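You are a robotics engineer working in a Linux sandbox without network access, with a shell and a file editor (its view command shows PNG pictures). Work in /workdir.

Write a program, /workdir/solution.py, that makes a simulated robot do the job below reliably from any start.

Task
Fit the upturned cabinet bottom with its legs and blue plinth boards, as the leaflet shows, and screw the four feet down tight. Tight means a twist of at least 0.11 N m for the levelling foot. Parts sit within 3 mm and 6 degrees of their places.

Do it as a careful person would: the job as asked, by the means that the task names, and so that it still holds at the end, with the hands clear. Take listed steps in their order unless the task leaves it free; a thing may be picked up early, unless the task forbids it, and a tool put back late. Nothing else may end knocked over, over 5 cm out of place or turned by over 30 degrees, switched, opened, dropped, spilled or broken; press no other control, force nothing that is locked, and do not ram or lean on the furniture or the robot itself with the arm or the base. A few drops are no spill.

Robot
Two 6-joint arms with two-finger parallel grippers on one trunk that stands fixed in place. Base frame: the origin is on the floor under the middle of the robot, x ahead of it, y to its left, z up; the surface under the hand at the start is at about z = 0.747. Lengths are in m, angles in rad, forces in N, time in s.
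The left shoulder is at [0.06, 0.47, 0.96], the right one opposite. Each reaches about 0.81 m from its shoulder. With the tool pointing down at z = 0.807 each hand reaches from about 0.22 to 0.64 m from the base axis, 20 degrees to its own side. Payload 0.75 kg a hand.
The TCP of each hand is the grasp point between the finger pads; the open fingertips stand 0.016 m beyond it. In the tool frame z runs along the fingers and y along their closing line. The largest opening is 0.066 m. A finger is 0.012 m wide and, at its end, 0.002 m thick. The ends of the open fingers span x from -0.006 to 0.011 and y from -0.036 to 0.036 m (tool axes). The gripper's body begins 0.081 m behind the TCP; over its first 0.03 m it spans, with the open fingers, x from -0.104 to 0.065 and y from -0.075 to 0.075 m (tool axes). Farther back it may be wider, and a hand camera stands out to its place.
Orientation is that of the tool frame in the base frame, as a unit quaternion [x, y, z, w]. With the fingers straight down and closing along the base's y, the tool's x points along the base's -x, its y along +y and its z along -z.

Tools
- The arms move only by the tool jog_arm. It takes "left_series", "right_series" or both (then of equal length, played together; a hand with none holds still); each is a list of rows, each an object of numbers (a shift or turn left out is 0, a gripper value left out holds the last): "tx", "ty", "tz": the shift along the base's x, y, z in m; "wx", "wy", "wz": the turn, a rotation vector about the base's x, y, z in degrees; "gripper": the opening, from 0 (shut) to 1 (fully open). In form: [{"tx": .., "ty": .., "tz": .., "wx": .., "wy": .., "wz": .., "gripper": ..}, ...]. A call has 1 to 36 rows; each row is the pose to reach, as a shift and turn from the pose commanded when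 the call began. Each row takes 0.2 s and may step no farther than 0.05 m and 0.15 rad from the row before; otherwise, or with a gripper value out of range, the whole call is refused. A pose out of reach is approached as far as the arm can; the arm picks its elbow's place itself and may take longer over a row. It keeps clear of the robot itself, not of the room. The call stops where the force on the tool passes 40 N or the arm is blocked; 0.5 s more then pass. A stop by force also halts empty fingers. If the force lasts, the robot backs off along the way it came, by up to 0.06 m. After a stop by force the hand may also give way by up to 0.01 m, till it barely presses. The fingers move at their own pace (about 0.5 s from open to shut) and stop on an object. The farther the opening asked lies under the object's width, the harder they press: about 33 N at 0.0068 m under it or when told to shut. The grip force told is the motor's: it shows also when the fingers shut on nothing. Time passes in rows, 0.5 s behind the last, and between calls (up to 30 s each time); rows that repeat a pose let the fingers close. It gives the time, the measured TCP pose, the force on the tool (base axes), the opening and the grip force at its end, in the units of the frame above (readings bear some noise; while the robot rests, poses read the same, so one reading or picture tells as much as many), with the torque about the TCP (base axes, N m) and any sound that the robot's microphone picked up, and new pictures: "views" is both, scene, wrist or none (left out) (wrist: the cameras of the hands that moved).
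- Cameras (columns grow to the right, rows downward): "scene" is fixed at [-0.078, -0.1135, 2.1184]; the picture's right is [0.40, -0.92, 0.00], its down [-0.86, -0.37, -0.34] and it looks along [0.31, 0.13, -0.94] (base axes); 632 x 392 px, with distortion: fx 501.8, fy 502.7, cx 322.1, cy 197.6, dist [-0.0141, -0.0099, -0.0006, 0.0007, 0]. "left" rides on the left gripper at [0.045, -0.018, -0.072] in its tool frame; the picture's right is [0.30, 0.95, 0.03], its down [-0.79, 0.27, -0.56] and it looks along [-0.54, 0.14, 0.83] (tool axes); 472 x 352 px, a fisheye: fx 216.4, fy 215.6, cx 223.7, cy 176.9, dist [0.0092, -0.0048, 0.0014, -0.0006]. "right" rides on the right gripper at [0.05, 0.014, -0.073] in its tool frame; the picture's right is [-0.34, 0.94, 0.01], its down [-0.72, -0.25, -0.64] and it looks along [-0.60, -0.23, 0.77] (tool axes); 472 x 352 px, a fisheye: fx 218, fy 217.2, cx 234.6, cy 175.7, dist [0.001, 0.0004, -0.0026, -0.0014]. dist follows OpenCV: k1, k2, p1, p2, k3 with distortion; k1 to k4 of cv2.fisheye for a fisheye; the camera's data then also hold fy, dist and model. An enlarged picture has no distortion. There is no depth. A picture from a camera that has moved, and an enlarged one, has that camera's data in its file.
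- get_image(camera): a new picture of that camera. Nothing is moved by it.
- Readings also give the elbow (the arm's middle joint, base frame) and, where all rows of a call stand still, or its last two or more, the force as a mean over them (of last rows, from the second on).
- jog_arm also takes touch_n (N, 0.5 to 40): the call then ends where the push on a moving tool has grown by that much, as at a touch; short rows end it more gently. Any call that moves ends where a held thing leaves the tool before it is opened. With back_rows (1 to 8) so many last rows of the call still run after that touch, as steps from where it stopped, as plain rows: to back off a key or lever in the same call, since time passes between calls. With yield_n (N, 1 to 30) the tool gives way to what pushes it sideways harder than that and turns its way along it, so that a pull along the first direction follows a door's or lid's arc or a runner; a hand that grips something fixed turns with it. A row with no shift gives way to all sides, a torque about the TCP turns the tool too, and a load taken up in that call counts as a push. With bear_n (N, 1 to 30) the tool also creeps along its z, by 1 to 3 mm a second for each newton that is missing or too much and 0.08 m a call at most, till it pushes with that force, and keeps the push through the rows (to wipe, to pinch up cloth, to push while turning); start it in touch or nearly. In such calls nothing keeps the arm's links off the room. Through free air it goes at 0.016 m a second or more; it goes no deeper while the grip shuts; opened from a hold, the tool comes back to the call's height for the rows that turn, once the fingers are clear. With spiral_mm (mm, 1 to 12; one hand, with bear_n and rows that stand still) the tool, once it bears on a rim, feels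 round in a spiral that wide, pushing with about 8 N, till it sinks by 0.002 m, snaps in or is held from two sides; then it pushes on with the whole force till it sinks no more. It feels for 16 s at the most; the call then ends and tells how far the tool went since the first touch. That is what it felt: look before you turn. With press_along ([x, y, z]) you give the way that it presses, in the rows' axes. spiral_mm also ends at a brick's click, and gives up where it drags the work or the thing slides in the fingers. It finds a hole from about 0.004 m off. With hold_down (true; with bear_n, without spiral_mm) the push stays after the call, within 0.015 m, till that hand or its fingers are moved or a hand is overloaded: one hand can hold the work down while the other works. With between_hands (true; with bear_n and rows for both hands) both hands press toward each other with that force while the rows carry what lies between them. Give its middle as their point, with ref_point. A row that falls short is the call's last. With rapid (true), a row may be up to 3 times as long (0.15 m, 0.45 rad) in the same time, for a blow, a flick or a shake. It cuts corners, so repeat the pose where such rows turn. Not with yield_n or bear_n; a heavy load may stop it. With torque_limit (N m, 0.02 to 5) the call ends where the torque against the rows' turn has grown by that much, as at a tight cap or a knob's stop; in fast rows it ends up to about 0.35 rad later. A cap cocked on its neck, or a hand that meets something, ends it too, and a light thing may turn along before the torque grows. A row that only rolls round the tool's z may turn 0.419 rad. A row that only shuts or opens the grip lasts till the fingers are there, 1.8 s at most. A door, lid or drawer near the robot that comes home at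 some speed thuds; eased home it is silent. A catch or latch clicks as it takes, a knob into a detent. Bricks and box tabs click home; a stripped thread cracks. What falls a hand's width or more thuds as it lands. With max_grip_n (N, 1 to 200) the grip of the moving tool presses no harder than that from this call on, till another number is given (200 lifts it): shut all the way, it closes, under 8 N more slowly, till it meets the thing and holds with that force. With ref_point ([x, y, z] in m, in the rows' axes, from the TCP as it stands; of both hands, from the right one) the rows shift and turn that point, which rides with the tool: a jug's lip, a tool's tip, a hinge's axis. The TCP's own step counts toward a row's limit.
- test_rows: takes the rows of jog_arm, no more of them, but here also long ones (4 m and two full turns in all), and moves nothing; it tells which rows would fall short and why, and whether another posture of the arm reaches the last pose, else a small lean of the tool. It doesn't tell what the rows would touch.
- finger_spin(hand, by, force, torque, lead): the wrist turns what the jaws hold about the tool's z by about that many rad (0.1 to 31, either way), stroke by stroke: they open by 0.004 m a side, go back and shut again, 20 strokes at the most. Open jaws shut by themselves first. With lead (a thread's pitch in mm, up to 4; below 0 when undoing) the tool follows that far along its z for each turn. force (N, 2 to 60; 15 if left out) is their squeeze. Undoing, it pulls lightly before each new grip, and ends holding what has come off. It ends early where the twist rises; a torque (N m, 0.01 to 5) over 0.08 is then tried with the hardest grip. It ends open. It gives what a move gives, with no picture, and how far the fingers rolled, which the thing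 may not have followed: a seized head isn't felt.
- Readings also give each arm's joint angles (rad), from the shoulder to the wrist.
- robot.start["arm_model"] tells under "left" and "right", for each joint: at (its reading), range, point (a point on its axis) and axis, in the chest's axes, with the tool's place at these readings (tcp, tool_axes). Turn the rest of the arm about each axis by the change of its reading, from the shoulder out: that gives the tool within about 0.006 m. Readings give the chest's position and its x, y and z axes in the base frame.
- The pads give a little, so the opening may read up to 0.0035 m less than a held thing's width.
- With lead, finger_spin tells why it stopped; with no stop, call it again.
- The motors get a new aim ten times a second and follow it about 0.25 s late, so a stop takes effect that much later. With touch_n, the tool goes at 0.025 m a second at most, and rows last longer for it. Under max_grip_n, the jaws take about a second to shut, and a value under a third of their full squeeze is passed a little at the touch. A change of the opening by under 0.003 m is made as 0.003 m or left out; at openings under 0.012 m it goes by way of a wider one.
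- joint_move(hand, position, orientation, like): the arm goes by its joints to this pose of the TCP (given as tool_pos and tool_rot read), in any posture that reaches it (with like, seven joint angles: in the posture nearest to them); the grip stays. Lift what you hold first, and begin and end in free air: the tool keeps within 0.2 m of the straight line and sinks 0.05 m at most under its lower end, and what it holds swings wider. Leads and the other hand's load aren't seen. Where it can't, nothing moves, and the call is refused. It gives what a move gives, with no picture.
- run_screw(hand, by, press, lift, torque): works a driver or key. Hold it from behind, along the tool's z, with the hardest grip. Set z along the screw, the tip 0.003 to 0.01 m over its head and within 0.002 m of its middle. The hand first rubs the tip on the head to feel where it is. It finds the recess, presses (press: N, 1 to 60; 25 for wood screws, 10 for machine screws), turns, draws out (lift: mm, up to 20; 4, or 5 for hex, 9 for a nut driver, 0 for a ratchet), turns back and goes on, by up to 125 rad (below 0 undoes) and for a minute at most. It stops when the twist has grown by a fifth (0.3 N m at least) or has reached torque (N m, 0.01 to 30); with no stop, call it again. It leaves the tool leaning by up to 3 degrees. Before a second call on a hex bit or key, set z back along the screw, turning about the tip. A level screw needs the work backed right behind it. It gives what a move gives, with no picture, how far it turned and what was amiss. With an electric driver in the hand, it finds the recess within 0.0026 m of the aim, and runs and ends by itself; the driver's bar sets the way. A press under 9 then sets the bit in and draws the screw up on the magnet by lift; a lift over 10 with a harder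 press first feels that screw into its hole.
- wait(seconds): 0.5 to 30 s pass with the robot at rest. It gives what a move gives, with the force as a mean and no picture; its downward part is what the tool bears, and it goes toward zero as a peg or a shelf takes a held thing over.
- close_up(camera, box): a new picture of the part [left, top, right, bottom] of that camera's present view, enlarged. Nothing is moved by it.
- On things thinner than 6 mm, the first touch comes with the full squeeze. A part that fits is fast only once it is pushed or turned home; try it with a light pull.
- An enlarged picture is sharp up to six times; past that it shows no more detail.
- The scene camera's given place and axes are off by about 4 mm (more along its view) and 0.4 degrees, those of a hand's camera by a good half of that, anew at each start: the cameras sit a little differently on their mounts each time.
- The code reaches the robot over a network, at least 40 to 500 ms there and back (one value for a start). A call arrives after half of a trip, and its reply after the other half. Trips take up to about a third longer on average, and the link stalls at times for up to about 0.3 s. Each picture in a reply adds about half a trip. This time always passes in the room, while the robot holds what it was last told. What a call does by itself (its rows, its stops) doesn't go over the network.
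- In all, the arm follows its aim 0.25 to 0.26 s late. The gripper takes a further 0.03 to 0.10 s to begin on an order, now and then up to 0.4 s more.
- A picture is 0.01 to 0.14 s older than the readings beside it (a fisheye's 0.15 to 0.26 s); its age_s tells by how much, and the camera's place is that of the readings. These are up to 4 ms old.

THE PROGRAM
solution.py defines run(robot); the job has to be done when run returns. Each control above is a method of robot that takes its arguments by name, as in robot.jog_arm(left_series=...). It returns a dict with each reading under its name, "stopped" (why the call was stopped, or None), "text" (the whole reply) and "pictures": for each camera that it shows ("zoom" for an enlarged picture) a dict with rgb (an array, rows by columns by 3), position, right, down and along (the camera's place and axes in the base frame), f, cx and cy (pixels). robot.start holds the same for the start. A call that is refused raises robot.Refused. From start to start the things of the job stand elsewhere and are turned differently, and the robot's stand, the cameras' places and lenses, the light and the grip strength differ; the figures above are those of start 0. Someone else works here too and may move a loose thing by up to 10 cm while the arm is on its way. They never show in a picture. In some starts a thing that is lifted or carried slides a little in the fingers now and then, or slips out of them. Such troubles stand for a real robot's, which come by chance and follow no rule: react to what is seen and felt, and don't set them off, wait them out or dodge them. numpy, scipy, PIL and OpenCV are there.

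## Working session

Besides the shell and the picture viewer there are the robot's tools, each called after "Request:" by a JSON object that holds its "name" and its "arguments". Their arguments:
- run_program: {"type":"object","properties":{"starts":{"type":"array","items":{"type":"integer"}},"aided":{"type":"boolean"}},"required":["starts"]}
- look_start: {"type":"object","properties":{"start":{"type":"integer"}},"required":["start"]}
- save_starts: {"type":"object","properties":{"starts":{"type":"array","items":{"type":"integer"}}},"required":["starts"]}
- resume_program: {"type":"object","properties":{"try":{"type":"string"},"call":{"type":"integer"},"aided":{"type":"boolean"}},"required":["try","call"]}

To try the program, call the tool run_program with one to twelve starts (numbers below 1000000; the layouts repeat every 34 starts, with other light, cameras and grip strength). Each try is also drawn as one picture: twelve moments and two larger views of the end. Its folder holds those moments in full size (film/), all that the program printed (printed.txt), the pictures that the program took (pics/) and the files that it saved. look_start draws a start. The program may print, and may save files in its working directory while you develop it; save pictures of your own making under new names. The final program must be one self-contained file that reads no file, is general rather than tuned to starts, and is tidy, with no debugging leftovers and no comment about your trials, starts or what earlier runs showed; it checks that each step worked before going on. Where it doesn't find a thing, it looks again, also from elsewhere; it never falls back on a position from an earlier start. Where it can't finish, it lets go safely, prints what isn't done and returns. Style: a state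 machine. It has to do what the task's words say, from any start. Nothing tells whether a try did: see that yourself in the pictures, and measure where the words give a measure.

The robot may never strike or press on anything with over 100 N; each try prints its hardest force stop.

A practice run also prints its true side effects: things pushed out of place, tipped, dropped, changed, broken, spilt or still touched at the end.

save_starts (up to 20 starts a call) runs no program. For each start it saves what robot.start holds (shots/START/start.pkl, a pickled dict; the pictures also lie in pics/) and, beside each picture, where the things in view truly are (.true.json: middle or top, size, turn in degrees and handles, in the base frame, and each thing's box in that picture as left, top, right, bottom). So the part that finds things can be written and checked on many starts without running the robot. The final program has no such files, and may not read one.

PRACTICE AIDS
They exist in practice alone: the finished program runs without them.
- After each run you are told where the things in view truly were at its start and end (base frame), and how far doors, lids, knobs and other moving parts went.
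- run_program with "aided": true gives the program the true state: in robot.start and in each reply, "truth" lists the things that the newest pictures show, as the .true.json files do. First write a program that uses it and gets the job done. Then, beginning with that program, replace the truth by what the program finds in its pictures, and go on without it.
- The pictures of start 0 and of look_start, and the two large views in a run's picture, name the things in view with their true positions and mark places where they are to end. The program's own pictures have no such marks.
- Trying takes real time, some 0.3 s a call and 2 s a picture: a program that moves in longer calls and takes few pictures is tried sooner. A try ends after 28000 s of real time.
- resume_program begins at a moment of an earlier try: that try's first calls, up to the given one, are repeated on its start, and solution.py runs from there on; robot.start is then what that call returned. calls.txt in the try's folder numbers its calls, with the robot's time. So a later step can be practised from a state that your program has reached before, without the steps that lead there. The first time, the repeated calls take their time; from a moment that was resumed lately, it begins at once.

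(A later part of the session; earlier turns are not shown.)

```bash
cd /workdir && sed -n 1,330p src/i_job.py
```

```text
# ---------------------------------------------------------------- the job

# Arm, point looked at (mm on the panel), distance, and turn of the view against the panel.
STATIONS = (('left', 60, 110, 0.28, -45), ('left', 240, 80, 0.38, 10), ('left', 340, 30, 0.36, -85),
            ('right', -20, 60, 0.32, 0), ('right', -220, 60, 0.36, 0), ('right', -320, -10, 0.34, 80))
# Where a missing part is sought in turn (mm on the panel); None stands for the whole kit.
LOOKOUTS = (None, (-120, -130), (120, -130), None, (-340, -110), (400, -60), (-340, 90), (400, 110))
SAFE_HEIGHT = 0.115
HOVER = 0.04
GOOD_FIT = 0.55
THREAD_PITCH = 3 * MM
TWIST = 0.17
TIME_LIMIT = 6000

# The pushes in newtons with which a part is tried in its place, and then sent home.
PUSHES = dict(socket=(8, 22, 30), leg=(8, 22, 30), long=(5, 9, 15, 24), short=(3.5, 4.5, 8, 14), foot=(4,))


class Job:
    """The state machine: each state is a method that returns the next one."""

    def __init__(self, robot):
        self.arms = {side: Arm(robot, side) for side in ('left', 'right')}
        self.arms['left'].other, self.arms['right'].other = self.arms['right'], self.arms['left']
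        self.kit = Kit()
        self.arm = self.arms['left']
        self.level = 0.9
        self.sightings = []
        self.surveys = self.hunts = self.reviews = self.faults = 0
        self.slot = self.part = self.move = self.spot = None
        self.rng = np.random.default_rng(1)

    # ---- moving

    def use(self, arm):
        """Makes this arm the working one, and parks the other over its own side."""
        other = self.arm = arm.other
        park = pose(rot(0.5 * np.sign(other.chain.shoulder[1]) * Z) @ DOWN,
                    other.chain.shoulder * [1, 1.2, 1] + [0.2, 0, 0.16])
        if norm(gap(other.T, park)[:3]) > 0.05:
            self.travel(park)
        self.arm = arm

    def travel(self, T, width=None):
        """Goes to a pose over all that stands on the table; tells whether it got there."""
        arm, riders = self.arm, hand_points(FULL_OPEN)[0]
        if arm.held is not None:
            riders = np.r_[riders, apply(inv(arm.T) @ arm.carried, self.shape.corners)]
        return not arm.swing(T, riders, self.level, width)['stopped']

    def withdraw(self, distance=HOVER):
        return not self.arm.line(shift(-distance * way_in(self.arm.T)) @ self.arm.T, 0.008)['stopped']

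    def hover(self, goal, height, tries=3):
        """Holds the carried part over a goal."""
        self.arm.poise(self.arm.tool_for(shift(height * Z) @ goal), point=self.tip, within=1.1 * MM, tries=tries)

    def press(self, goal, force, step, stop=-4 * MM):
        """Pushes the carried part down to so far over a goal; tells how high it ends."""
        self.arm.push(self.arm.tool_for(shift(stop * Z) @ goal), self.tip, force, step)
        return self.offset(goal)[2]

    def ease_in(self, goal, end, room):
        """Dips one end of a short board into its groove, eases that long board outward, and lets the other end down."""
        arm, dip, outward = self.arm, turn(end * 4.5 * DEG * Y), shift(end * room * X)
        self.hover(goal @ inv(outward) @ dip, self.depth + 9 * MM, tries=4)
        self.press(goal @ inv(outward) @ dip, PUSHES['short'][0], 3.5 * MM, self.depth)
        for _ in range(2):
            arm.line(arm.tool_for(shift(self.depth * Z) @ goal @ outward @ dip), 0.002)
        arm.line(arm.tool_for(shift((self.depth - 4.5 * MM) * Z) @ goal @ outward), 0.0015, free=False)

    def offset(self, goal):
        return gap(goal, self.arm.carried, at(goal, self.leads.mean(0)))

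    def lead_offsets(self):
        return apply(self.arm.carried, self.leads) - apply(self.move.goal, self.leads)

    @property
    def leads(self):
        return self.slot.leads * self.kit.k * MM

    @property
    def depth(self):
        return self.slot.depth * self.kit.k * MM

    @property
    def tip(self):
        """The carried part's leading point in the tool's frame."""
        return at(inv(self.arm.T) @ self.arm.carried, self.leads.mean(0))

    @property
    def shape(self):
        return self.kit.shapes[self.part.kind]

    @property
    def grasps(self):
        return self.kit.grasps(self.part.kind)

    @property
    def holding(self):
        return -5 * MM < self.arm.width - self.grasps.width < (15 if self.move.skew else 2.5) * MM

    # ---- seeing

    def sight_panel(self, view, fit):
        """Keeps a view of the panel for the calibration, if the fit is a good one."""
        if fit.score < 0.7 or fit.count < 120:
            return False
        T = fit.T if fit.T[1, 0] > 0 else fit.T @ turn(np.pi * Z)
        self.sightings.append((view, inv(T) @ view.T, self.kit.k, fit.noise()))
        self.calibrate(T if len(self.sightings) == 1 else self.kit.P)
        return True

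    def calibrate(self, guess):
        """Finds the panel's pose and the kit's scale that suit all sightings best, and both arms' errors."""
        def surprises(x):
            P, found, last = pose(rot(x[3] * Z), x[:3]), [[(x[4] - 0.96) / 0.04]], {}
            for arm in self.arms.values():
                arm.calibration.reset()
            for view, camera, k, noise in self.sightings:
                calibration, q = view.arm.calibration, view.arm.chain.angles(view.reading)
                calibration.moved(q - last.get(view.arm, q))
                last[view.arm] = q
                measured = P @ pose(camera[:3, :3], camera[:3, 3] * x[4] / k)
                found.append(calibration.update(view.reading, measured, noise, P[:3, 3]))
                view.T = calibration.camera(view.reading)
            return np.concatenate(found)
        x = np.r_[guess[:3, 3], heading(guess[:3, 0]), self.kit.k]
        for _ in range(2):
            now = surprises(x)
            slope = np.array([surprises(x + step) - now for step in 1e-4 * np.eye(5)]).T / 1e-4
            x = x - np.linalg.lstsq(slope, now, rcond=None)[0]
        surprises(x)
        self.kit.settle(pose(rot(x[3] * Z), x[:3]), x[4])
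        self.level = x[2] + SAFE_HEIGHT

    def fix(self, views, others, work=None):
        """Corrects the working arm's calibration by where its camera sees the work."""
        arm, P, work = self.arm, self.kit.P, work or self.kit.work()
        pivot = at(P, work.middle)
        doubt = 2 * arm.calibration.doubt(arm.reading, pivot) + covariance(0.5 * MM, 0.002)
        fit = search(work, P, views, doubt, others, tries=3000, keep=3)
        if fit.score < 0.5 and fit.count > 150:
            wide = search(work, P, views, doubt + SLIDE, others, tries=30000)
            if wide.score > max(fit.score + 0.12, 0.55):
                fit = wide
                for each in self.arms.values():
                    each.calibration.loosen()
        if fit.score < 0.45 or fit.count < 80:
            return False
        arm.calibration.update(arm.reading, P @ inv(fit.T) @ arm.camera, fit.noise(), pivot)
        for view in views:
            view.T = arm.camera
        return True

    def fit_part(self, T, views, spread, others=Solids(), tries=6000):
        """The fit of the present part round a pose. A foot is round, so its turn is kept as it was."""
        if self.part.kind != 'foot':
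            return search(self.shape, T, views, spread, others, tries)
        fit = search(self.shape, T, views, spread + covariance(0, [0, 0, 0.2], T[:3, :3]), others, tries)
        fit.T = fit.T @ turn((T[:3, 2] @ gap(fit.T, T)[3:]) * Z)
        return fit

    def locate(self, views, spread):
        """The fit of the present part where it lies.

        A socket looks much the same after a quarter turn, and only the bore tells a leg's ends apart."""
        kit, part = self.kit, self.part
        others = kit.solids(part).near(part.T[:3, 3], 0.15)
        fit = self.fit_part(part.T, views, spread, others)
        if fit.score < 0.65:
            fit = better(fit, self.fit_part(part.T, views, spread + covariance(2 * MM, 0.13), others, 20000))
        if part.kind == 'socket':
            fit = better(fit, self.fit_part(fit.T @ turn(np.pi / 2 * Z), views, spread, others))
        if part.kind == 'leg':
            fit.T = max(fit.T, fit.T @ self.shape.flip, key=lambda T: bore_shows(kit, T, views, others))
        return fit

    def check_hand(self):
        """Sees how the part sits in the hand, and the hand over the work; gives the wide and the close view."""
        arm = self.arm
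        whole = arm.look()
        close = arm.zoom(np.r_[apply(self.move.goal, self.shape.corners), apply(arm.carried, self.shape.corners)], 40)
        spread = covariance([4 * MM, 1.0 * MM, 5 * MM], [0.02, 0.07, 0.02], arm.T[:3, :3])
        fit = self.fit_part(arm.carried, [close], spread)
        for swing in (0, -18, 18, -36, 36):
            if fit.score < GOOD_FIT + 0.07 * (swing == 0):
                swung = nudge(arm.carried, np.r_[0, 0, 0, swing * DEG * arm.T[:3, 1]], at(arm.T, PAD))
                fit = better(fit, self.fit_part(swung, [close], (3 if swing else 8) * spread, tries=20000))
        if fit.score > 0.45:
            arm.held = inv(arm.camera) @ fit.T
        self.fix([whole, close], self.shape.solids.moved(arm.carried) + self.kit.loose_solids(self.part))
        return [whole, close]

    def sight_opening(self, views):
        """The goal, moved as far as the parts that it goes into sit off their places, and how far these close in."""
        kit, goal = self.kit, self.move.goal
        points = apply(shift(self.depth * Z) @ goal, self.leads)
        shifts = np.zeros_like(points)
        for i, mate in enumerate(map(kit.mate, points)):
            if mate:
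                home, shape = kit.homes(mate)[0], kit.shapes[mate.kind]
                others = kit.work(mate).solids.moved(kit.P) + self.shape.solids.moved(self.arm.carried)
                if mate.kind == 'long':
                    play = covariance([MM, 1.2 * MM, 0.3 * MM], [0.012, 0.004, 0.012], kit.P[:3, :3])
                    fit = search(shape, home, views, play, others)
                else:
                    sway = 2.5 if self.slot.kind == 'foot' else 1.0
                    play = covariance([0.7 * MM * sway, 0.7 * MM * sway, 0.2 * MM], [0.005 * sway ** 2] * 2 + [0.01])
                    fit = refine(shape, home, views[1:], play, others, (4 * sway, 3 * sway, 2 * sway, 2, 1.5))
                shifts[i] = (at(fit.T @ inv(home), points[i]) - points[i]) * [1, 1, 0] * (fit.score > 0.5)
        arms = points - points.mean(0)
        yaw = np.cross(arms, shifts).sum(0) / ((arms ** 2).sum() + 1e-9)
        return nudge(goal, np.r_[shifts.mean(0), yaw], points.mean(0)), -(shifts * unit(arms)).sum()

    def peek(self):
        """Sights the opening from aside, since a foot in the hand hides its leg."""
        self.hover(shift(-0.03 * unit(self.arm.T[:3, 0] * [1, 1, 0])) @ self.move.goal, self.depth + 0.016, tries=1)
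        return self.sight_opening(self.check_hand())[0]

    def look_into(self, leg):
        """A view of one end of a leg that lies."""
        arm, axis = self.arm, unit(leg.T[:3, 2] * [1, 1, 0])
        ends = (-1, 1) if abs(leg.T[2, 2]) < 0.2 else (np.sign(leg.T[2, 2]),)
        poses = np.array([arm.vantage(self.kit.middle(leg) + end * 0.15 * axis + 0.04 * ahead, 0.19, heading(ahead))
                          for end in ends for ahead in (np.cross(Z, axis), np.cross(axis, Z))])
        costs = pose_costs(arm, poses, self.kit.terrain(), FULL_OPEN, 0)
        if np.isfinite(costs.min()):
            self.travel(poses[costs.argmin()], FULL_OPEN)
        return arm.zoom(apply(leg.T, self.shape.corners), 45)

    def feel_rim(self, opening):
        """The height at which a foot's stem stands on its leg, beside the bore."""
        beside = shift(8 * MM * self.kit.P[:3, 0]) @ opening
        self.hover(beside, self.depth + 4.5 * MM, tries=2)
        height = self.press(beside, PUSHES['foot'][0], 3.5 * MM, self.depth - 5 * MM)
        self.arm.relax()
        return height

    def scan(self, views, spot=None, radius=0.0):
        """Adds the missing parts that these views show."""
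        kit = self.kit
        scout = Scout(kit, views, spot, radius)
        fitted = [kit.shapes[s.kind].solids.moved(kit.homes(s)[0]) for s in kit.slots if s.done]
        scout.explain(sum(fitted, kit.loose_solids()))
        kit.loose += scout.find(kit.missing())

    def let_down(self):
        self.kit.letdowns.append((self.part.kind, self.kit.middle(self.part), self.part.T @ self.move.grasp))

    def lose(self, spot):
        """Gives up what was known of the present part, and looks for it round a spot."""
        self.kit.loose.remove(self.part)
        self.arm.held, self.spot = None, spot
        return self.inspect

    # ---- planning

    def slot_costs(self, costs):
        """A foot's place counts only where the hand can go on to turn it."""
        if self.slot.kind != 'foot':
            return costs
        lengths = run_lengths(np.isfinite(costs))
        return costs + np.where(lengths > 2, 6 / np.maximum(lengths, 1), np.inf)

    def stops(self, part, terrain, lying):
        kit = self.kit
        tilts = (0,) + LYING[part.kind] * (lying and part.kind in ('socket', 'leg', 'foot'))
        places = [resting_places(part.kind, kit.shapes[part.kind], kit.P, kit.k, terrain, tilt) for tilt in tilts]
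        stops, tolls = map(np.concatenate, zip(*places))
        if part.kind in ('leg', 'foot'):
            roll = heading(part.T[2]) - np.pi / 2
            stops = stops @ turn((wrap(roll, np.pi / (12 if part.kind == 'foot' else 2)) - roll) * Z)
        return stops, tolls

    def first_move(self, part, terrain, poses, onward, goals, margin, skew, squeeze):
        """The cheapest move to one of these poses, of which the first so many are goals."""
        kit, arms, grasps = self.kit, list(self.arms.values()), self.kit.grasps(part.kind)
        opening, squared = min(grasps.width + margin, FULL_OPEN), nudge(part.T, np.r_[0, 0, 0, skew * Z], kit.middle(part))
        costs = onward + cost_table(arms, grasps, squared[None], terrain, opening, squeeze=squeeze)
        costs += np.tile(kit.shunning(squared @ grasps.poses), 2)
        costs += max(0, 4 - part.evidence) - (part is self.part) + 2 * (opening < grasps.opening)
        if skew:
            costs += 2 + abs(skew) * (3 + 15 * angle_between(poses[:, 2:3, :3], part.T[2, :3]))
            costs[:goals] = np.inf
        i, arm, j = np.unravel_index(costs.argmin(), (len(poses), len(arms), len(grasps.poses)))
        twist = inv(part.T) @ squared
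        return Move(costs.min(), arms[arm], twist @ grasps.poses[j], opening, poses[i] @ inv(twist), i < goals, skew)

    def plan(self, part, effort):
        """The first move of the cheapest way to the slot: at effort 0 straight there, at 1 also by way of
        places where the part stands, at 2 also by those where it lies, and with cramped or skew grasps."""
        kit, arms = self.kit, list(self.arms.values())
        grasps, terrain, goals = kit.grasps(part.kind), kit.terrain(part), kit.homes(self.slot)
        if kit.started(self.slot, part):
            goals = goals[[norm(gap(goals, part.T)[:, 3:]).argmin()]]
            if part.kind == 'foot':
                return plan_stroke(arms, grasps, part.T, goals[0], terrain)
        poses = goals
        ends = cost_table(arms, grasps, goals, terrain, grasps.width + 9 * MM, rise=self.slot.rise * MM)
        onward = 1.5 * self.slot_costs(ends)
        if effort:
            stops, tolls = self.stops(part, terrain, effort > 1)
            between = cost_table(arms, grasps, stops, terrain, grasps.opening)
            poses, onward = np.r_[goals, stops], np.r_[onward, onward_costs(onward, between, tolls)]
        manners = [(16, 0)] + [(9, 0), (20, -15), (20, 15), (24, -30), (24, 30), (24, 45)] * (effort > 1)
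        squeeze = 2.5 * MM * (effort > 1)
        return min((self.first_move(part, terrain, poses, onward, len(goals), margin * MM, skew * DEG, squeeze)
                    for margin, skew in manners), key=lambda move: move.cost)

    # ---- states

    def gauge(self):
        """Measures how each camera sits on its hand, if need be against other backgrounds."""
        for arm in self.arms.values():
            arm.grip(FULL_OPEN)
            for yaw in (0.6, -0.6, 1.2, 0):
                if arm.gauge():
                    break
                self.use(arm)
                self.travel(arm.vantage(np.array([0.4, arm.chain.shoulder[1] / 3, 0.775]), 0.36, yaw))
        return self.seek_panel

    def seek_panel(self):
        for side, x, y in (('left', 0.45, 0.1), ('left', 0.58, 0.1), ('left', 0.45, 0.3), ('right', 0.45, -0.1)):
            self.use(self.arms[side])
            self.travel(self.arm.vantage(np.array([x, y, 0.775]), 0.38, 0), FULL_OPEN)
            view = self.arm.look()
```

```bash
cd /workdir && sed -n 330,640p src/i_job.py
```

```text
            view = self.arm.look()
            if self.sight_panel(view, find_panel(view, self.kit.shapes['panel'], 0.775)):
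                return self.survey
        return self.finish

    def survey(self):
        """Looks over the whole kit; the first time it also calibrates, later it looks from other places."""
        kit, first = self.kit, self.surveys == 0
        views = [s[0] for s in self.sightings if first]
        for side, *station in STATIONS:
            x, y, distance, yaw = station + (not first) * self.rng.normal(size=4) * [50, 60, 0.02, 30]
            self.use(self.arms[side])
            arm = self.arm
            self.travel(arm.vantage(kit.point(x, y), distance, heading(kit.P[:3, 0]) + (yaw - 90) * DEG), FULL_OPEN)
            view = arm.look()
            views.append(view)
            panel, doubt = kit.shapes['panel'], 2 * arm.calibration.doubt(arm.reading, kit.P[:3, 3])
            if not first:
                self.fix([view], kit.loose_solids())
            elif not self.sight_panel(view, search(panel, kit.P, [view], doubt, tries=30000)):
                self.sight_panel(view, find_panel(view, panel, kit.P[2, 3]))
        if first:
            kit.leaflet = find_leaflet(kit, views)
        self.surveys += 1
        kit.loose = list(filter(kit.slot_of, kit.loose))
        self.scan(views)
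        return self.choose

    def inspect(self):
        """Looks round one spot from three sides."""
        self.use(min(self.arms.values(), key=lambda arm: norm(arm.chain.shoulder - self.spot) - 0.05 * (arm is self.arm)))
        arm, views = self.arm, []
        outward = heading(self.spot - arm.chain.shoulder) + self.rng.uniform(-0.3, 0.3)
        for yaw, distance in ((-1.2, 0.24), (0, 0.28), (1.2, 0.24)):
            target = np.r_[self.spot[:2], self.kit.P[2, 3]] - 0.03 * rot((outward + yaw) * Z) @ X
            self.travel(arm.vantage(target, distance, outward + yaw), FULL_OPEN)
            views.append(arm.look())
            self.fix(views[-1:], self.kit.loose_solids())
        self.scan(views, self.spot, 0.16)
        return self.choose

    def choose(self):
        """Plans the next move for the first open slot. Parts that lie on the panel come first.

        All feet are started before one is tightened, since that twist rocks the other legs."""
        kit = self.kit
        slot = self.slot = min((s for s in kit.slots if not s.done), key=lambda s: s.turned > 300 * DEG, default=None)
        if slot is None:
            return self.review
        if self.arm.clock > TIME_LIMIT or slot.moves > 70:
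            return self.finish
        slot.moves += 1
        parts = [part for part in kit.loose if part.kind == slot.kind and kit.slot_of(part) in (slot, None)]
        for group in (list(filter(kit.slot_of, parts)), list(filter(kit.on_panel, parts)), parts):
            for effort, enough in enumerate((5, 14, np.inf)):
                moves = [self.plan(part, effort) for part in group]
                if any(move.cost < enough for move in moves):
                    self.move, self.part = min(zip(moves, group), key=lambda pair: pair[0].cost)
                    return self.approach
        for self.part in parts:
            if not self.part.inspected and not kit.slot_of(self.part):
                return self.lose(kit.middle(self.part))
        return self.hunt

    def hunt(self):
        """No part for the open slot is known or can be taken: looks somewhere else."""
        kit, lookout = self.kit, LOOKOUTS[self.hunts % len(LOOKOUTS)]
        self.hunts += 1
        if self.hunts > 4 * len(LOOKOUTS):
            return self.finish
        if lookout is None:
            return self.survey
        kit.loose = [part for part in kit.loose if part.kind != self.slot.kind or kit.slot_of(part)]
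        self.spot = kit.point(*lookout)
        return self.inspect

    def approach(self):
        """Brings the open hand over the part, and looks until the part stays where the hand expects it."""
        self.use(self.move.arm)
        arm, part, planned = self.arm, self.part, self.part.T
        if part.kind == 'leg' and abs(part.T[2, 2]) < 0.7:
            if self.locate([self.look_into(part)], covariance(6 * MM, 0.1)).T[:3, 2] @ part.T[:3, 2] < 0:
                part.T = part.T @ self.shape.flip
                return self.choose
        way = way_in(part.T @ self.move.grasp)
        self.travel(shift(-1.3 * HOVER * way) @ part.T @ self.move.grasp, self.move.opening)
        tilt = 0.04 if part.T[2, 2] > 0.999 else 0.12
        if self.kit.slot_of(part):
            self.fix([arm.look()], self.kit.loose_solids())
        for attempt in range(5):
            fit = self.locate([arm.zoom(apply(part.T, self.shape.corners), 45)], covariance(6 * MM, [tilt, tilt, 0.08]))
            if fit.score < GOOD_FIT:
                break
            step, change = gap(part.T, fit.T, self.kit.middle(part)), gap(planned, fit.T, self.kit.middle(part))
            part.T, part.evidence = fit.T, max(part.evidence, 4)
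            if norm(change[:3]) > 0.015 or norm(change[3:]) > 0.2:
                return self.choose
            if attempt and norm(step[:3]) < 2.5 * MM:
                return self.grasp
            arm.poise(shift(-0.8 * HOVER * way) @ part.T @ self.move.grasp, way)
        self.let_down()
        return self.verify if self.kit.slot_of(part) else self.lose(self.kit.middle(part))

    def grasp(self):
        arm, part, T = self.arm, self.part, self.part.T @ self.move.grasp
        if arm.descend(T, way_in(T)):
            arm.grip(0)
            if self.holding:
                meant = inv(self.move.grasp)
                across_pads = gap(meant, inv(arm.T) @ part.T, np.zeros(3)) * [1, 0, 1, 0, 1, 0]
                arm.held = inv(arm.calibration.bracket()) @ nudge(meant, across_pads, np.zeros(3))
                return self.centre if self.move.final and self.kit.slot_of(part) else self.carry
            arm.grip(self.move.opening)
        self.withdraw()
        self.let_down()
        return self.choose

    def carry(self):
        arm, move = self.arm, self.move
        above = shift((0.02 + move.final * self.depth) * Z) @ move.goal
        arrived = self.withdraw() and self.travel(arm.tool_for(above))
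        if not arrived and self.holding:
            self.travel(arm.tool_for(above))
        if not self.holding:
            return self.lose(arm.T[:3, 3])
        self.check_hand()
        return self.enter if move.final else self.set_down

    def stow(self):
        """Picks a free place for the part in the hand."""
        arm, terrain = self.arm, self.kit.terrain(self.part)
        stops, tolls = self.stops(self.part, terrain, True)
        costs = pose_costs(arm, arm.tool_for(stops), terrain, self.move.opening) + tolls + 6 * (stops[:, 2, 2] < 0.99)
        costs += self.rng.uniform(0, 0.5, len(costs)) + 3 * (norm(stops[:, :3, 3] - self.move.goal[:3, 3]) < 0.02)
        self.move.goal, self.move.final = stops[costs.argmin()], False
        return self.carry

    def set_down(self):
        """Lowers the part until it stands; where it meets something too soon, another place is tried."""
        self.slot.moves += 1
        self.hover(self.move.goal, 6 * MM + 9 * MM * (self.part.kind in NESTS), tries=2)
        height = self.press(self.move.goal, 2.5, 3.5 * MM, -8 * MM)
        if not self.holding:
            return self.lose(self.arm.T[:3, 3])
        return self.release if height < 6 * MM or self.slot.moves > 60 else self.stow

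    def enter(self):
        """Lines the part up with its opening, and feels and sees whether it goes in."""
        arm, slot, goal, hidden = self.arm, self.slot, self.move.goal, self.slot.kind == 'foot'
        attempt = slot.tries % 9
        slot.tries += 1
        if attempt == 8 or norm(gap(arm.carried @ self.move.grasp, arm.T)[3:]) > 18 * DEG:
            return self.stow
        opening = self.peek() if hidden else goal
        self.hover(opening, self.depth + 8 * MM, tries=1)
        views = self.check_hand()
        opening, pinch = (opening, 0) if hidden else self.sight_opening(views)
        mouth = self.feel_rim(opening) if hidden else self.depth
        aim = shift((attempt + 1) // 3 * 0.9 * MM * rot(2.4 * slot.tries * Z) @ X) @ opening
        if slot.kind == 'short':
            self.ease_in(aim, (-1) ** slot.tries, max(pinch / 2 + 0.8 * MM, 0))
        else:
            self.hover(aim, mouth + 4.5 * MM, tries=4)
        height = self.press(aim, PUSHES[slot.kind][0] * (1 + attempt / 8), 3.5 * MM, mouth - 7 * MM)
        self.part.T = shift(height * Z) @ aim
        if not self.holding:
            return self.slipped
        if len(self.leads) > 1:
            self.check_hand()
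            height = self.lead_offsets()[:, 2].max()
        if height > mouth - (1.8 if hidden else 2.5) * MM:
            return self.back_out
        slot.turned = 0.0
        return self.centre if hidden else self.seat

    def centre(self):
        """Brings a part that stands in its slot upright, and to the slot's middle."""
        arm, goal = self.arm, self.move.goal
        self.part.T = shift(self.offset(goal)[2] * Z) @ goal
        for _ in range(3):
            if norm(self.lead_offsets()[:, :2]).max() > (0.7 if self.reviews else 2) * MM:
                arm.line(arm.tool_for(self.part.T), 0.002)
        if not self.reviews:
            return self.screw if self.slot.kind == 'foot' else self.seat
        self.press(goal, 3, 3 * MM)
        return self.release

    def seat(self):
        """Pushes the part home, and harder only while it is seen to go straight."""
        goal = self.move.goal
        aim = shift(gap(self.part.T, goal)[2] * Z) @ self.part.T
        for force in PUSHES[self.slot.kind][1:]:
            height = self.press(aim, force, 5 * MM)
            if not self.holding:
                return self.slipped
            if height > 2 * MM:
                self.check_hand()
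            if self.offset(goal)[2] < 2 * MM:
                return self.release
            if norm(self.lead_offsets()[:, :2]).max() > 2.2 * MM:
                break
        return self.back_out

    def back_out(self):
        arm = self.arm
        arm.relax()
        arm.line(shift((self.depth + 8 * MM - self.offset(self.move.goal)[2]) * Z) @ arm.T, 0.005)
        return self.enter if self.holding else self.slipped

    def slipped(self):
        """The part has left the hand at its slot."""
        self.part.T, self.arm.held = shift(self.depth / 3 * Z) @ self.move.goal, None
        self.arm.grip(self.grasps.width + 9 * MM)
        self.withdraw()
        return self.verify

    def screw(self):
        """Turns the foot as far as the arm can, or until it takes the full twist; the nearer that is, the slower."""
        arm, slot, T = self.arm, self.slot, self.part.T
        first = arm.carried
        start = arm.tool_for(pose(rot(heading(first[:3, 0]) * Z), T[:3, 3]))

        def helix(angles):
            return shift(np.outer(angles / (2 * np.pi), -THREAD_PITCH * Z)) @ sweep(start, T[:3, 3], angles)
        count = max(6, 3 + stroke_lengths(arm, helix(FULL_TURN), self.kit.terrain(self.part), self.grasps.width + 9 * MM)[3])
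        angles = [a for i, a in enumerate(FULL_TURN[1:count]) if i % 2 or slot.turned + a > 800 * DEG]
        if slot.twists:
            angles = np.union1d(angles, np.arange(1, 16) * DEG)
        stopped = arm.wind(helix(np.array(angles)), self.tip, PUSHES['foot'][0], torque_limit=TWIST)['stopped']
        turned = wrap(heading(first[:3, 0]) - heading(arm.carried[:3, 0]) - 170 * DEG) + 170 * DEG
        slot.turned += turned
        slot.twists = ('torque' in str(stopped)) * (1 + slot.twists * (turned < 35 * DEG))
        return self.release

    def release(self):
        arm = self.arm
        arm.relax()
        self.part.T, arm.held = arm.carried, None
        arm.grip(max(arm.width, self.grasps.width) + 9 * MM)
        self.withdraw()
        if self.move.skew:
            return self.lose(self.kit.middle(self.part))
        return self.verify if self.move.final and (self.part.kind != 'foot' or self.slot.twists > 1) else self.choose

    def verify(self):
        """Sees whether the part stands in its slot and how far in, if need be from other sides."""
        arm, kit, part, slot = self.arm, self.kit, self.part, self.slot
        outward = heading(kit.middle(part) - arm.chain.shoulder)
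        for yaw in (0, -0.8, 0.8):
            if yaw:
                self.travel(arm.vantage(kit.middle(part), 0.2, outward + yaw), FULL_OPEN)
            views = [arm.look(), arm.zoom(apply(part.T, self.shape.corners), 60)]
            self.fix(views, kit.loose_solids())
            fit = self.locate(views, covariance([2 * MM, 2 * MM, 6 * MM], 0.03))
            if fit.score > 0.48:
                break
        else:
            return self.lose(kit.middle(part))
        part.T, misfit = fit.T, kit.misfit(slot, fit.T)
        fast = slot.twists > 1 if part.kind == 'foot' else abs(misfit[5]) < 4 * DEG
        if fast and norm(misfit[:2]) < 2.5 * MM and abs(misfit[2]) < 2.2 * MM and norm(misfit[3:5]) < 4 * DEG:
            slot.done = True
            kit.loose.remove(part)
        return self.choose

    def review(self):
        """Measures feet and boards against the panel from two sides, and reopens the slots of those that are off."""
        kit, views = self.kit, []
        self.use(self.arms['left'])
        arm, base = self.arm, kit.work(edged=('socket',))
        for x, yaw in ((75, -140), (-75, -40)):
            self.travel(arm.vantage(kit.point(x, 0, 40), 0.25, heading(kit.P[:3, 0]) + yaw * DEG), FULL_OPEN)
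            pair = [arm.look(), arm.zoom(np.array([kit.point(1.3 * x, y, 70) for y in (-75, 75)]), 30)]
            views += pair * self.fix(pair, Solids(), base)
        self.reviews += 1
        for kinds in (('foot',), ('long', 'short')):
            for slot in [slot for slot in kit.slots if slot.kind in kinds]:
                self.part = Part(slot.kind, kit.homes(slot)[0], 9, True)
                spread = covariance([2.5 * MM, 2.5 * MM, 0.6 * MM], [0.03, 0.03, 0.015])
                fit = self.fit_part(self.part.T, views, spread, kit.work(slot).solids.moved(kit.P) + kit.loose_solids())
                if fit.score > 0.4 and norm(kit.misfit(slot, fit.T)[:3]) > (1.1 + 0.2 * self.reviews) * MM:
                    self.part.T, slot.done = fit.T, False
                    kit.loose.append(self.part)
            if kit.loose:
                return self.choose if self.reviews < 7 else self.finish
        return self.finish

    def recover(self):
        """After a call that failed: puts away what the hand holds, and looks afresh."""
        if self.arm.held is not None:
            self.part.T = self.arm.carried
            return self.release if self.kit.slot_of(self.part) else self.stow
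        return self.survey if self.sightings and self.faults < 5 else self.finish

    def finish(self):
        self.use(self.arm.other)
        self.use(self.arm.other)


def run(robot):
    job = Job(robot)
    state = job.gauge
    while state and job.faults < 10:
        try:
            state = state()
        except (robot.Refused, ValueError, IndexError, cv2.error) as fault:
            print(f'The step "{state.__name__}" failed: {fault}')
            job.faults += 1
            state = job.recover
    undone = [slot.name for slot in job.kit.slots if not slot.done]
    print('Not done: ' + ', '.join(undone) if undone else 'All parts are fitted and the feet are tight.')
```

```bash
cd /workdir && cat src/f_plan.py src/h_kit.py
```

```text
# ---------------------------------------------------------------- room to move, grasps and regrasps

FULL_TURN = np.arange(0, 360, 4) * DEG
PAD = np.array([3, 0, 7]) * MM


class Terrain:
    """A map of heights that tells how far points are from whatever stands on the table."""

    CELL = 1.5 * MM
    CORNER = np.array([0.05, -0.75])
    RADII = np.array([0, 1, 2, 3, 4, 6, 8, 11]) * CELL

    def __init__(self, solids, ground):
        self.height = np.full((620, 1100), ground, np.float32)
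        for T, half, is_round in zip(solids.T, solids.half, solids.is_round):
            extent = abs(T[:2, :3]) @ half
            low, high = self._cells(T[:2, 3] - extent), self._cells(T[:2, 3] + extent) + 1
            window = self.height[low[0]:high[0], low[1]:high[1]]
            xy = (np.stack(np.indices(window.shape), -1) + low) * self.CELL + self.CORNER
            p, up = (xy - T[:2, 3]) @ T[:2, :3], np.where(abs(T[2, :3]) < 1e-6, 1e-6, T[2, :3])
            a, b = (-half - 0.3 * MM - p) / up, (half + 0.3 * MM - p) / up
            top = np.maximum(a, b).min(-1)
            hit = np.minimum(a, b).max(-1) < top
            if is_round and abs(up[2]) > 0.98:
                hit &= norm(p[..., :2]) < half[0] + MM
            np.maximum(window, np.where(hit, top + T[2, 3], 0), out=window, casting='unsafe')
        sizes = np.rint(2 * self.RADII / self.CELL).astype(int) + 1
        self.grown = np.stack([cv2.dilate(self.height, cv2.getStructuringElement(cv2.MORPH_ELLIPSE, (n, n)))
                               for n in sizes], -1)

    def _cells(self, xy):
        return np.clip(np.rint((xy - self.CORNER) / self.CELL).astype(int), 0, np.array(self.height.shape) - 1)

    def heights(self, points):
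        ij = self._cells(points[..., :2])
        return self.grown[ij[..., 0], ij[..., 1]]

    def clearance(self, points):
        above = points[..., 2:].astype(np.float32) - self.heights(points)
        beside = np.sqrt((np.maximum(above, 0) ** 2 + self.RADII.astype(np.float32) ** 2).min(-1))
        return np.where(above[..., 0] < 0, above[..., 0], beside)


def hand_points(width):
    """Points on the fingers and the gripper's body, and the room that each of them needs."""
    points = []
    for z in np.array([16, 10, 3, -5, -14, -24, -35, -47, -60, -75]) * MM:
        x0, x1, thick = finger_section(max(z, -60 * MM))
        points += [(x, side * (width / 2 + y), z) for x in (x0, (x0 + x1) / 2, x1)
                   for y in (0, thick) for side in (-1, 1)]
    for x0, x1, y, z0, z1 in np.array([(-35, 35, 75, -111, -81), (-104, -35, 35, -150, -81),
                                       (35, 68, 33, -111, -59), (-38, 38, 38, -230, -150)]) * MM:
        xs, ys = (np.linspace(a, b, int((b - a) / 0.017) + 2) for a, b in ((x0, x1), (-y, y)))
        points += [(a, b, z1) for a in xs for b in ys]
        points += [(a, b, z0) for a in (x0, x1) for b in (-y, 0, y)]
    points = np.array(points)
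    return points, np.interp(-points[:, 2], [-0.016, 0.03, 0.07], [1.0 * MM, 2.0 * MM, 5 * MM])


def way_in(T):
    """The steepest way down that lies in the plane of the finger pads."""
    return unit(T[2, 1] * T[:3, 1] - Z)


class Grasps:
    """The ways to hold one kind of part: the tool's poses in the part's frame, and their costs."""

    def __init__(self, kind, shape, k):
        d, pad = DIM, np.array([2, 0, 12]) * MM if kind == 'foot' else PAD
        if kind == 'socket':
            width, axes, spots = 2 * d['cup'], (X, Y), [((0, 0, 17.5), 0)]
        elif kind == 'leg':
            width, axes, spots = 2 * d['leg'], (X, Y), [((0, 0, 54), 0), ((0, 0, 38), 0.5), ((0, 0, 17), 0.8)]
        elif kind == 'foot':
            width, spots = 2 * d['foot_r'], [((0, 0, 6), 0)]
            axes = [rot(i * np.pi / 12 * Z) @ X for i in range(12)]
        else:
            offsets = (0, 15, 30) if kind == 'short' else (0, 20, 40, 75, 105)
            width, axes = 2 * d['board'], (Y,)
            spots = [((s * x, 0, 53), (x / 45) ** 2) for x in offsets for s in ((-1, 1) if x else (1,))]
        self.width = width * k * MM
        self.opening = min(self.width + 16 * MM, FULL_OPEN)
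        poses, costs = [], []
        leans = np.arange(-180, 180, 7.5) if kind in ('socket', 'leg', 'foot') else np.arange(-60, 61, 7.5)
        for (spot, cost), axis, side, lean in itertools.product(spots, axes, (-1, 1), leans):
            R = np.c_[np.cross(side * axis, -Z), side * axis, -Z] @ rot(lean * DEG * Y)
            for shallow in range(1 + (abs(lean) > dict(socket=50, leg=25, foot=115).get(kind, 180))):
                poses.append(pose(R, np.array(spot) * k * MM - R @ (pad + shallow * 4.5 * MM * Z)))
                costs.append(cost + shallow)
        poses = np.array(poses)
        clear = shape.solids.distance(apply(poses, hand_points(self.width + 3 * MM)[0])).min(1) > 0.5 * MM
        self.poses, self.costs = poses[clear], np.array(costs)[clear]


def pose_costs(arm, tools, terrain, opening, rise=0.05, squeeze=0.0):
    """How awkward it is for an arm to bring its open hand to each of these poses from so far above.

    The squeeze is how much of its margin of room the hand may give up."""
    shape, tools = tools.shape[:-2], tools.reshape(-1, 4, 4)
    costs = np.full(len(tools), np.inf)
    lean = np.arccos(np.clip(-tools[:, 2, 2], -1, 1))
    index = np.flatnonzero((lean < 62 * DEG) & (abs(tools[:, 2, 1]) < 0.8)
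                           & (norm(arm.chain.wrist(tools) - arm.chain.shoulder) < arm.chain.reach + 0.03))
    if not len(index):
        return costs.reshape(shape)
    readings = arm.calibration.reading_for(tools[index], rounds=1)
    slack = np.minimum(arm.chain.slack(readings), arm.chain.slack(shift(rise * Z) @ readings) + 2 * MM)
    spin = arm.chain.angles(readings)[:, 5]
    index, spin, slack = index[slack > 0], spin[slack > 0], slack[slack > 0]
    points, needs = hand_points(opening)
    room = np.concatenate([np.zeros(0)] + [(terrain.clearance(apply(tools[index[i:i + 2000]], points)) - needs).min(1)
                                           for i in range(0, len(index), 2000)])
    costs[index] = np.where(room < -squeeze, np.inf, (lean[index] / (30 * DEG)) ** 2 + 0.03 * spin ** 2
                            + 2 * np.maximum(1 - room / (4 * MM), 0) ** 2 + 2 * np.maximum(1 - slack / 0.015, 0) ** 2)
    return costs.reshape(shape)


class Move:
    """One arm takes a part with this grasp and puts it at the goal; final tells a place from a stop on the way.

    A grasp with a skew doesn't meet the part's faces squarely, so the part may turn in it."""

    def __init__(self, cost, arm, grasp, opening, goal, final, skew=0.0):
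        self.cost, self.arm, self.grasp, self.opening = cost, arm, grasp, opening
        self.goal, self.final, self.skew = goal, final, skew


def cost_table(arms, grasps, poses, terrain, opening, **options):
    """A row of costs for each pose of a part, with a column for each arm and grasp."""
    return np.block([[pose_costs(arm, some[:, None] @ grasps.poses, terrain, opening, **options) + grasps.costs / 2
                      for arm in arms] for some in np.array_split(poses, len(poses) // 30 + 1)])


def onward_costs(ends, between, tolls):
    """For each stop, arm and grasp: the cost of getting a part to a goal once it is put down so.

    ends and between are the cost tables of the goals and of the stops."""
    remaining = np.full(len(between), np.inf)
    for _ in range(4):
        by_grasp = np.r_[ends, between + remaining[:, None]].min(0)
        remaining = (between + by_grasp).min(1) + tolls
    return between + remaining[:, None]


def sweep(T, axis, angles):
    """The poses that T passes in turning clockwise about the upright line through a point."""
    return nudge(T, np.outer(angles, np.r_[0, 0, 0, -Z]), axis)


def run_lengths(good):
    """For each place round a circle: how many good places follow one another from there on."""
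    return np.cumprod([np.roll(good, -i, 0) for i in range(len(good))], 0).sum(0)


def stroke_lengths(arm, tools, terrain, opening):
    """For each pose of a sweep: through how many of the poses the hand can turn on from there."""
    return run_lengths(np.isfinite(pose_costs(arm, tools, terrain, opening, 0.035)) & (arm.slack(tools) > 4 * MM))


def plan_stroke(arms, grasps, T, seat, terrain):
    """The grasp from which a foot that stands in its leg can be turned farthest."""
    moves, seat = [], pose(rot(heading(T[:3, 0]) * Z), seat[:3, 3])
    for arm, grasp in itertools.product(arms, grasps.poses[(grasps.poses[:, 0, 1] > 0.999) & (grasps.poses[:, 2, 2] < -0.5)]):
        tools = sweep(seat @ grasp, seat[:3, 3], FULL_TURN)
        lengths = stroke_lengths(arm, tools, terrain, grasps.opening)
        cost = (1 + (np.arccos(min(1, -grasp[2, 2])) / (40 * DEG)) ** 2) / lengths.max() if lengths.max() > 5 else np.inf
        moves.append(Move(cost, arm, inv(pose(T[:3, :3], seat[:3, 3])) @ tools[lengths.argmax()],
                          grasps.opening, seat, True))
    return min(moves, key=lambda move: move.cost)


def resting_places(kind, shape, P, k, terrain, tilt):
    """Free places where a part can be put down with this tilt, and the cost of using each."""
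    def spread_out(places, turns=12):
        spins = turn(np.outer(np.arange(turns) * 2 * np.pi / turns, Z))
        return (P @ shift(np.array(places) * k * MM)[:, None] @ spins).reshape(-1, 4, 4)
    places = list(itertools.product(range(-360, 361, 16), (-116, -60, -20, 0, 20, 60, 110, 145, 176), (0, MAT_Z)))
    grounds = spread_out(places + TRAY_LANDS * (kind == 'foot' and tilt > 0))
    R, points = rot(tilt * DEG * X), thin(shape.points, 120)
    turned = shape.points @ R.T
    low = turned[:, 2].min()
    sole = thin(shape.points[turned[:, 2] < low + 2.5 * MM], 16)
    poses = grounds @ pose(R, -R @ sole.mean(0) * [1, 1, 0] - low * Z)
    ground, body = grounds[:, 2, 3:], apply(poses, points)
    free = (terrain.heights(body)[..., 4] < np.maximum(body[..., 2] - 4 * MM, ground + MM)).all(1)
    borne = (terrain.heights(apply(poses, 1.3 * sole - 0.3 * sole.mean(0)))[..., 0] > ground - MM).all(1)
    poses = poses[free & borne]
    costs = np.full(len(poses), 4.0 if tilt else 3.0 + 3 * (kind in NESTS))
    if kind in NESTS and not tilt:
        nests = spread_out(NESTS[kind], 2 if kind == 'socket' else 8)
        nests = nests[(terrain.heights(apply(nests, points))[..., 4] < nests[:, 2, 3:] + 3 * MM).all(1)]
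        poses, costs = np.r_[poses, nests], np.r_[costs, np.full(len(nests), 3.0)]
    order = np.argsort(norm(poses[:, :2, 3] - [0.33, 0]) + np.random.default_rng(0).uniform(0, 0.25, len(poses)) + 0.05 * costs)
    return poses[order[:160]], costs[order[:160]]


# ---------------------------------------------------------------- what is known of the work

class Part:
    """A loose part: its pose, the evidence on which it was found, and whether that was from near by."""

    def __init__(self, kind, T, evidence, inspected):
        self.kind, self.T, self.evidence, self.inspected = kind, T, evidence, inspected


class Slot:
    """Where a part belongs: its pose on the panel, how many turns of it fit, how deep it goes in,
    and the points of the part that enter first."""

    def __init__(self, name, kind, place, yaw, turns, depth, *leads):
        self.name, self.kind, self.turns = name, kind, turns
        self.place, self.yaw, self.depth, self.leads = np.array(place, float), yaw, depth, np.array(leads, float)
        self.rise = 85 if kind in ('long', 'short') else depth + 25
        self.done = False
        self.moves = self.tries = self.twists = self.turned = 0


def list_slots():
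    """The leaflet's steps in their order, each with its far row first."""
    d = DIM
    sides, rows = ((1, 'left'), (-1, 'right')), ((-1, 'far'), (1, 'near'))
    corners = [(f'{row} {side}', i * d['leg_x'], j * d['leg_y']) for j, row in rows for i, side in sides]
    leg_top = d['floor_z'] + d['leg_z']
    collars = [(i * d['leg_x'], d['collar_y'], d['collar_low']) for i, _ in sides]
    tongues = [(i * d['short_x'], 0, 0) for i, _ in sides]
    return ([Slot(n + ' socket', 'socket', (x, y, 0), 0, 2, d['dowel_z'], -d['dowel_z'] * Z) for n, x, y in corners]
            + [Slot(n + ' leg', 'leg', (x, y, d['floor_z']), 0, 4, d['cup_z'] - d['floor_z'], 0 * Z) for n, x, y in corners]
            + [Slot(n + ' long board', 'long', (0, j * (d['leg_y'] + d['collar_y']), 0), np.pi * (j > 0), 1,
                    leg_top - d['collar_low'], *collars) for j, n in rows]
            + [Slot(n + ' short board', 'short', (i * d['groove_x'], 0, 0), np.pi / 2, 2, d['board_z'], *tongues)
               for i, n in sides]
            + [Slot(n + ' foot', 'foot', (x, y, leg_top), 0, 24, d['stem_z'], -d['stem_z'] * Z) for n, x, y in corners])


class Kit:
    """The panel's pose P, the kit's scale k, the slots and the loose parts.

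    Letdowns note where a part was not found or could not be taken, and with which pose of the hand."""

    def __init__(self):
        self.models = build_shapes(DIM)
        self.slots, self.loose, self.letdowns, self.leaflet = list_slots(), [], [], Solids()
        self.settle(pose(), 0.96)

    def settle(self, P, k):
        self.P, self.k = P, k
        self.shapes = {kind: shape.scaled(k * MM) for kind, shape in self.models.items()}
        self.fittings = kit_fittings().scaled(k * MM).moved(P)
        self._templates, self._grasps = {}, {}

    def template(self, kind):
        if kind not in self._templates:
            self._templates[kind] = Template(self.shapes[kind])
        return self._templates[kind]

    def grasps(self, kind):
        if kind not in self._grasps:
            self._grasps[kind] = Grasps(kind, self.shapes[kind], self.k)
        return self._grasps[kind]

    def point(self, x, y, z=0):
        return at(self.P, np.array([x, y, z]) * self.k * MM)

    def middle(self, part):
        return at(part.T, self.shapes[part.kind].middle)

    def homes(self, slot):
        """The poses in which a part is right in this slot."""
        yaws = slot.yaw + np.arange(slot.turns) * 2 * np.pi / slot.turns
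        return self.P @ pose(rot(np.outer(yaws, Z)), slot.place * self.k * MM)

    def misfit(self, slot, T):
        """The step from the nearest right pose in a slot to this one."""
        homes = self.homes(slot)
        steps = gap(homes, T, at(homes, self.shapes[slot.kind].middle))
        return steps[norm(steps[:, 3:]).argmin()]

    def started(self, slot, part):
        """Whether a loose part stands in this slot, all the way or not."""
        step = self.misfit(slot, part.T)
        sway, mouth = np.array([13, slot.depth + 4] if slot.turned else [7, slot.depth - 2]) * self.k * MM
        return part.kind == slot.kind and norm(step[:2]) < sway and step[2] < mouth and norm(step[3:]) < 14 * DEG

    def slot_of(self, part):
        return next((slot for slot in self.slots if not slot.done and self.started(slot, part)), None)

    def on_panel(self, part):
        return (abs(at(inv(self.P), self.middle(part))[:2]) < self.shapes['panel'].solids.half[0, :2]).all()

    def mate(self, point):
        """The slot of the fitted part that is nearest to a point, if one is near."""
        near = [(self.shapes[s.kind].solids.moved(self.homes(s)[0]).distance(point), s) for s in self.slots if s.done]
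        return min(near + [(0.02, None)], key=lambda pair: pair[0])[1]

    def work(self, but=None, edged=('socket', 'leg', 'long', 'short')):
        """The panel with all that is fitted, as one shape that has the edges of these kinds only."""
        work = self.shapes['panel']
        for slot in self.slots:
            if slot.done and slot is not but:
                shape = self.shapes[slot.kind].moved(inv(self.P) @ self.homes(slot)[0])
                work += shape if slot.kind in edged else Shape(shape.solids)
        return work

    def loose_solids(self, but=None):
        return sum((self.shapes[p.kind].solids.moved(p.T) for p in self.loose if p is not but), Solids())

    def solids(self, but=None):
        return self.fittings + self.leaflet + self.work().solids.moved(self.P) + self.loose_solids(but)

    def terrain(self, but=None):
        return Terrain(self.solids(but), self.point(0, 0, TABLE_Z)[2])

    def depth_in_ground(self, points):
        x, y, z = np.moveaxis(apply(inv(self.P), points), -1, 0) / (self.k * MM)
        return (np.where((abs(x) < 375) & (abs(y - 25) < 160), MAT_Z, TABLE_Z) - z) * MM

    def missing(self):
        """How many parts of each kind are needed but not found."""
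        counts = {kind: 0 for kind in Scout.WORTH}
        for slot in self.slots:
            counts[slot.kind] += not slot.done
        for part in self.loose:
            counts[part.kind] -= 1
        return counts

    def mistrust(self, kind, poses):
        """What speaks against a part at these poses: letdowns there, or the table's edge, which looks like one."""
        middles = at(poses, self.shapes[kind].middle)
        return (2.0 * (apply(inv(self.P), middles)[:, 1] > 0.183)
                + sum(norm(middles - spot) < 0.02 for which, spot, _ in self.letdowns if which == kind))

    def shunning(self, tools):
        """Added costs for poses of the hand that are like one that has failed."""
        steps = [gap(tool, tools) for _, _, tool in self.letdowns]
        return sum(3.0 * ((norm(s[:, :3]) < 0.015) & (norm(s[:, 3:]) < 0.4)) for s in steps) + np.zeros(len(tools))
```

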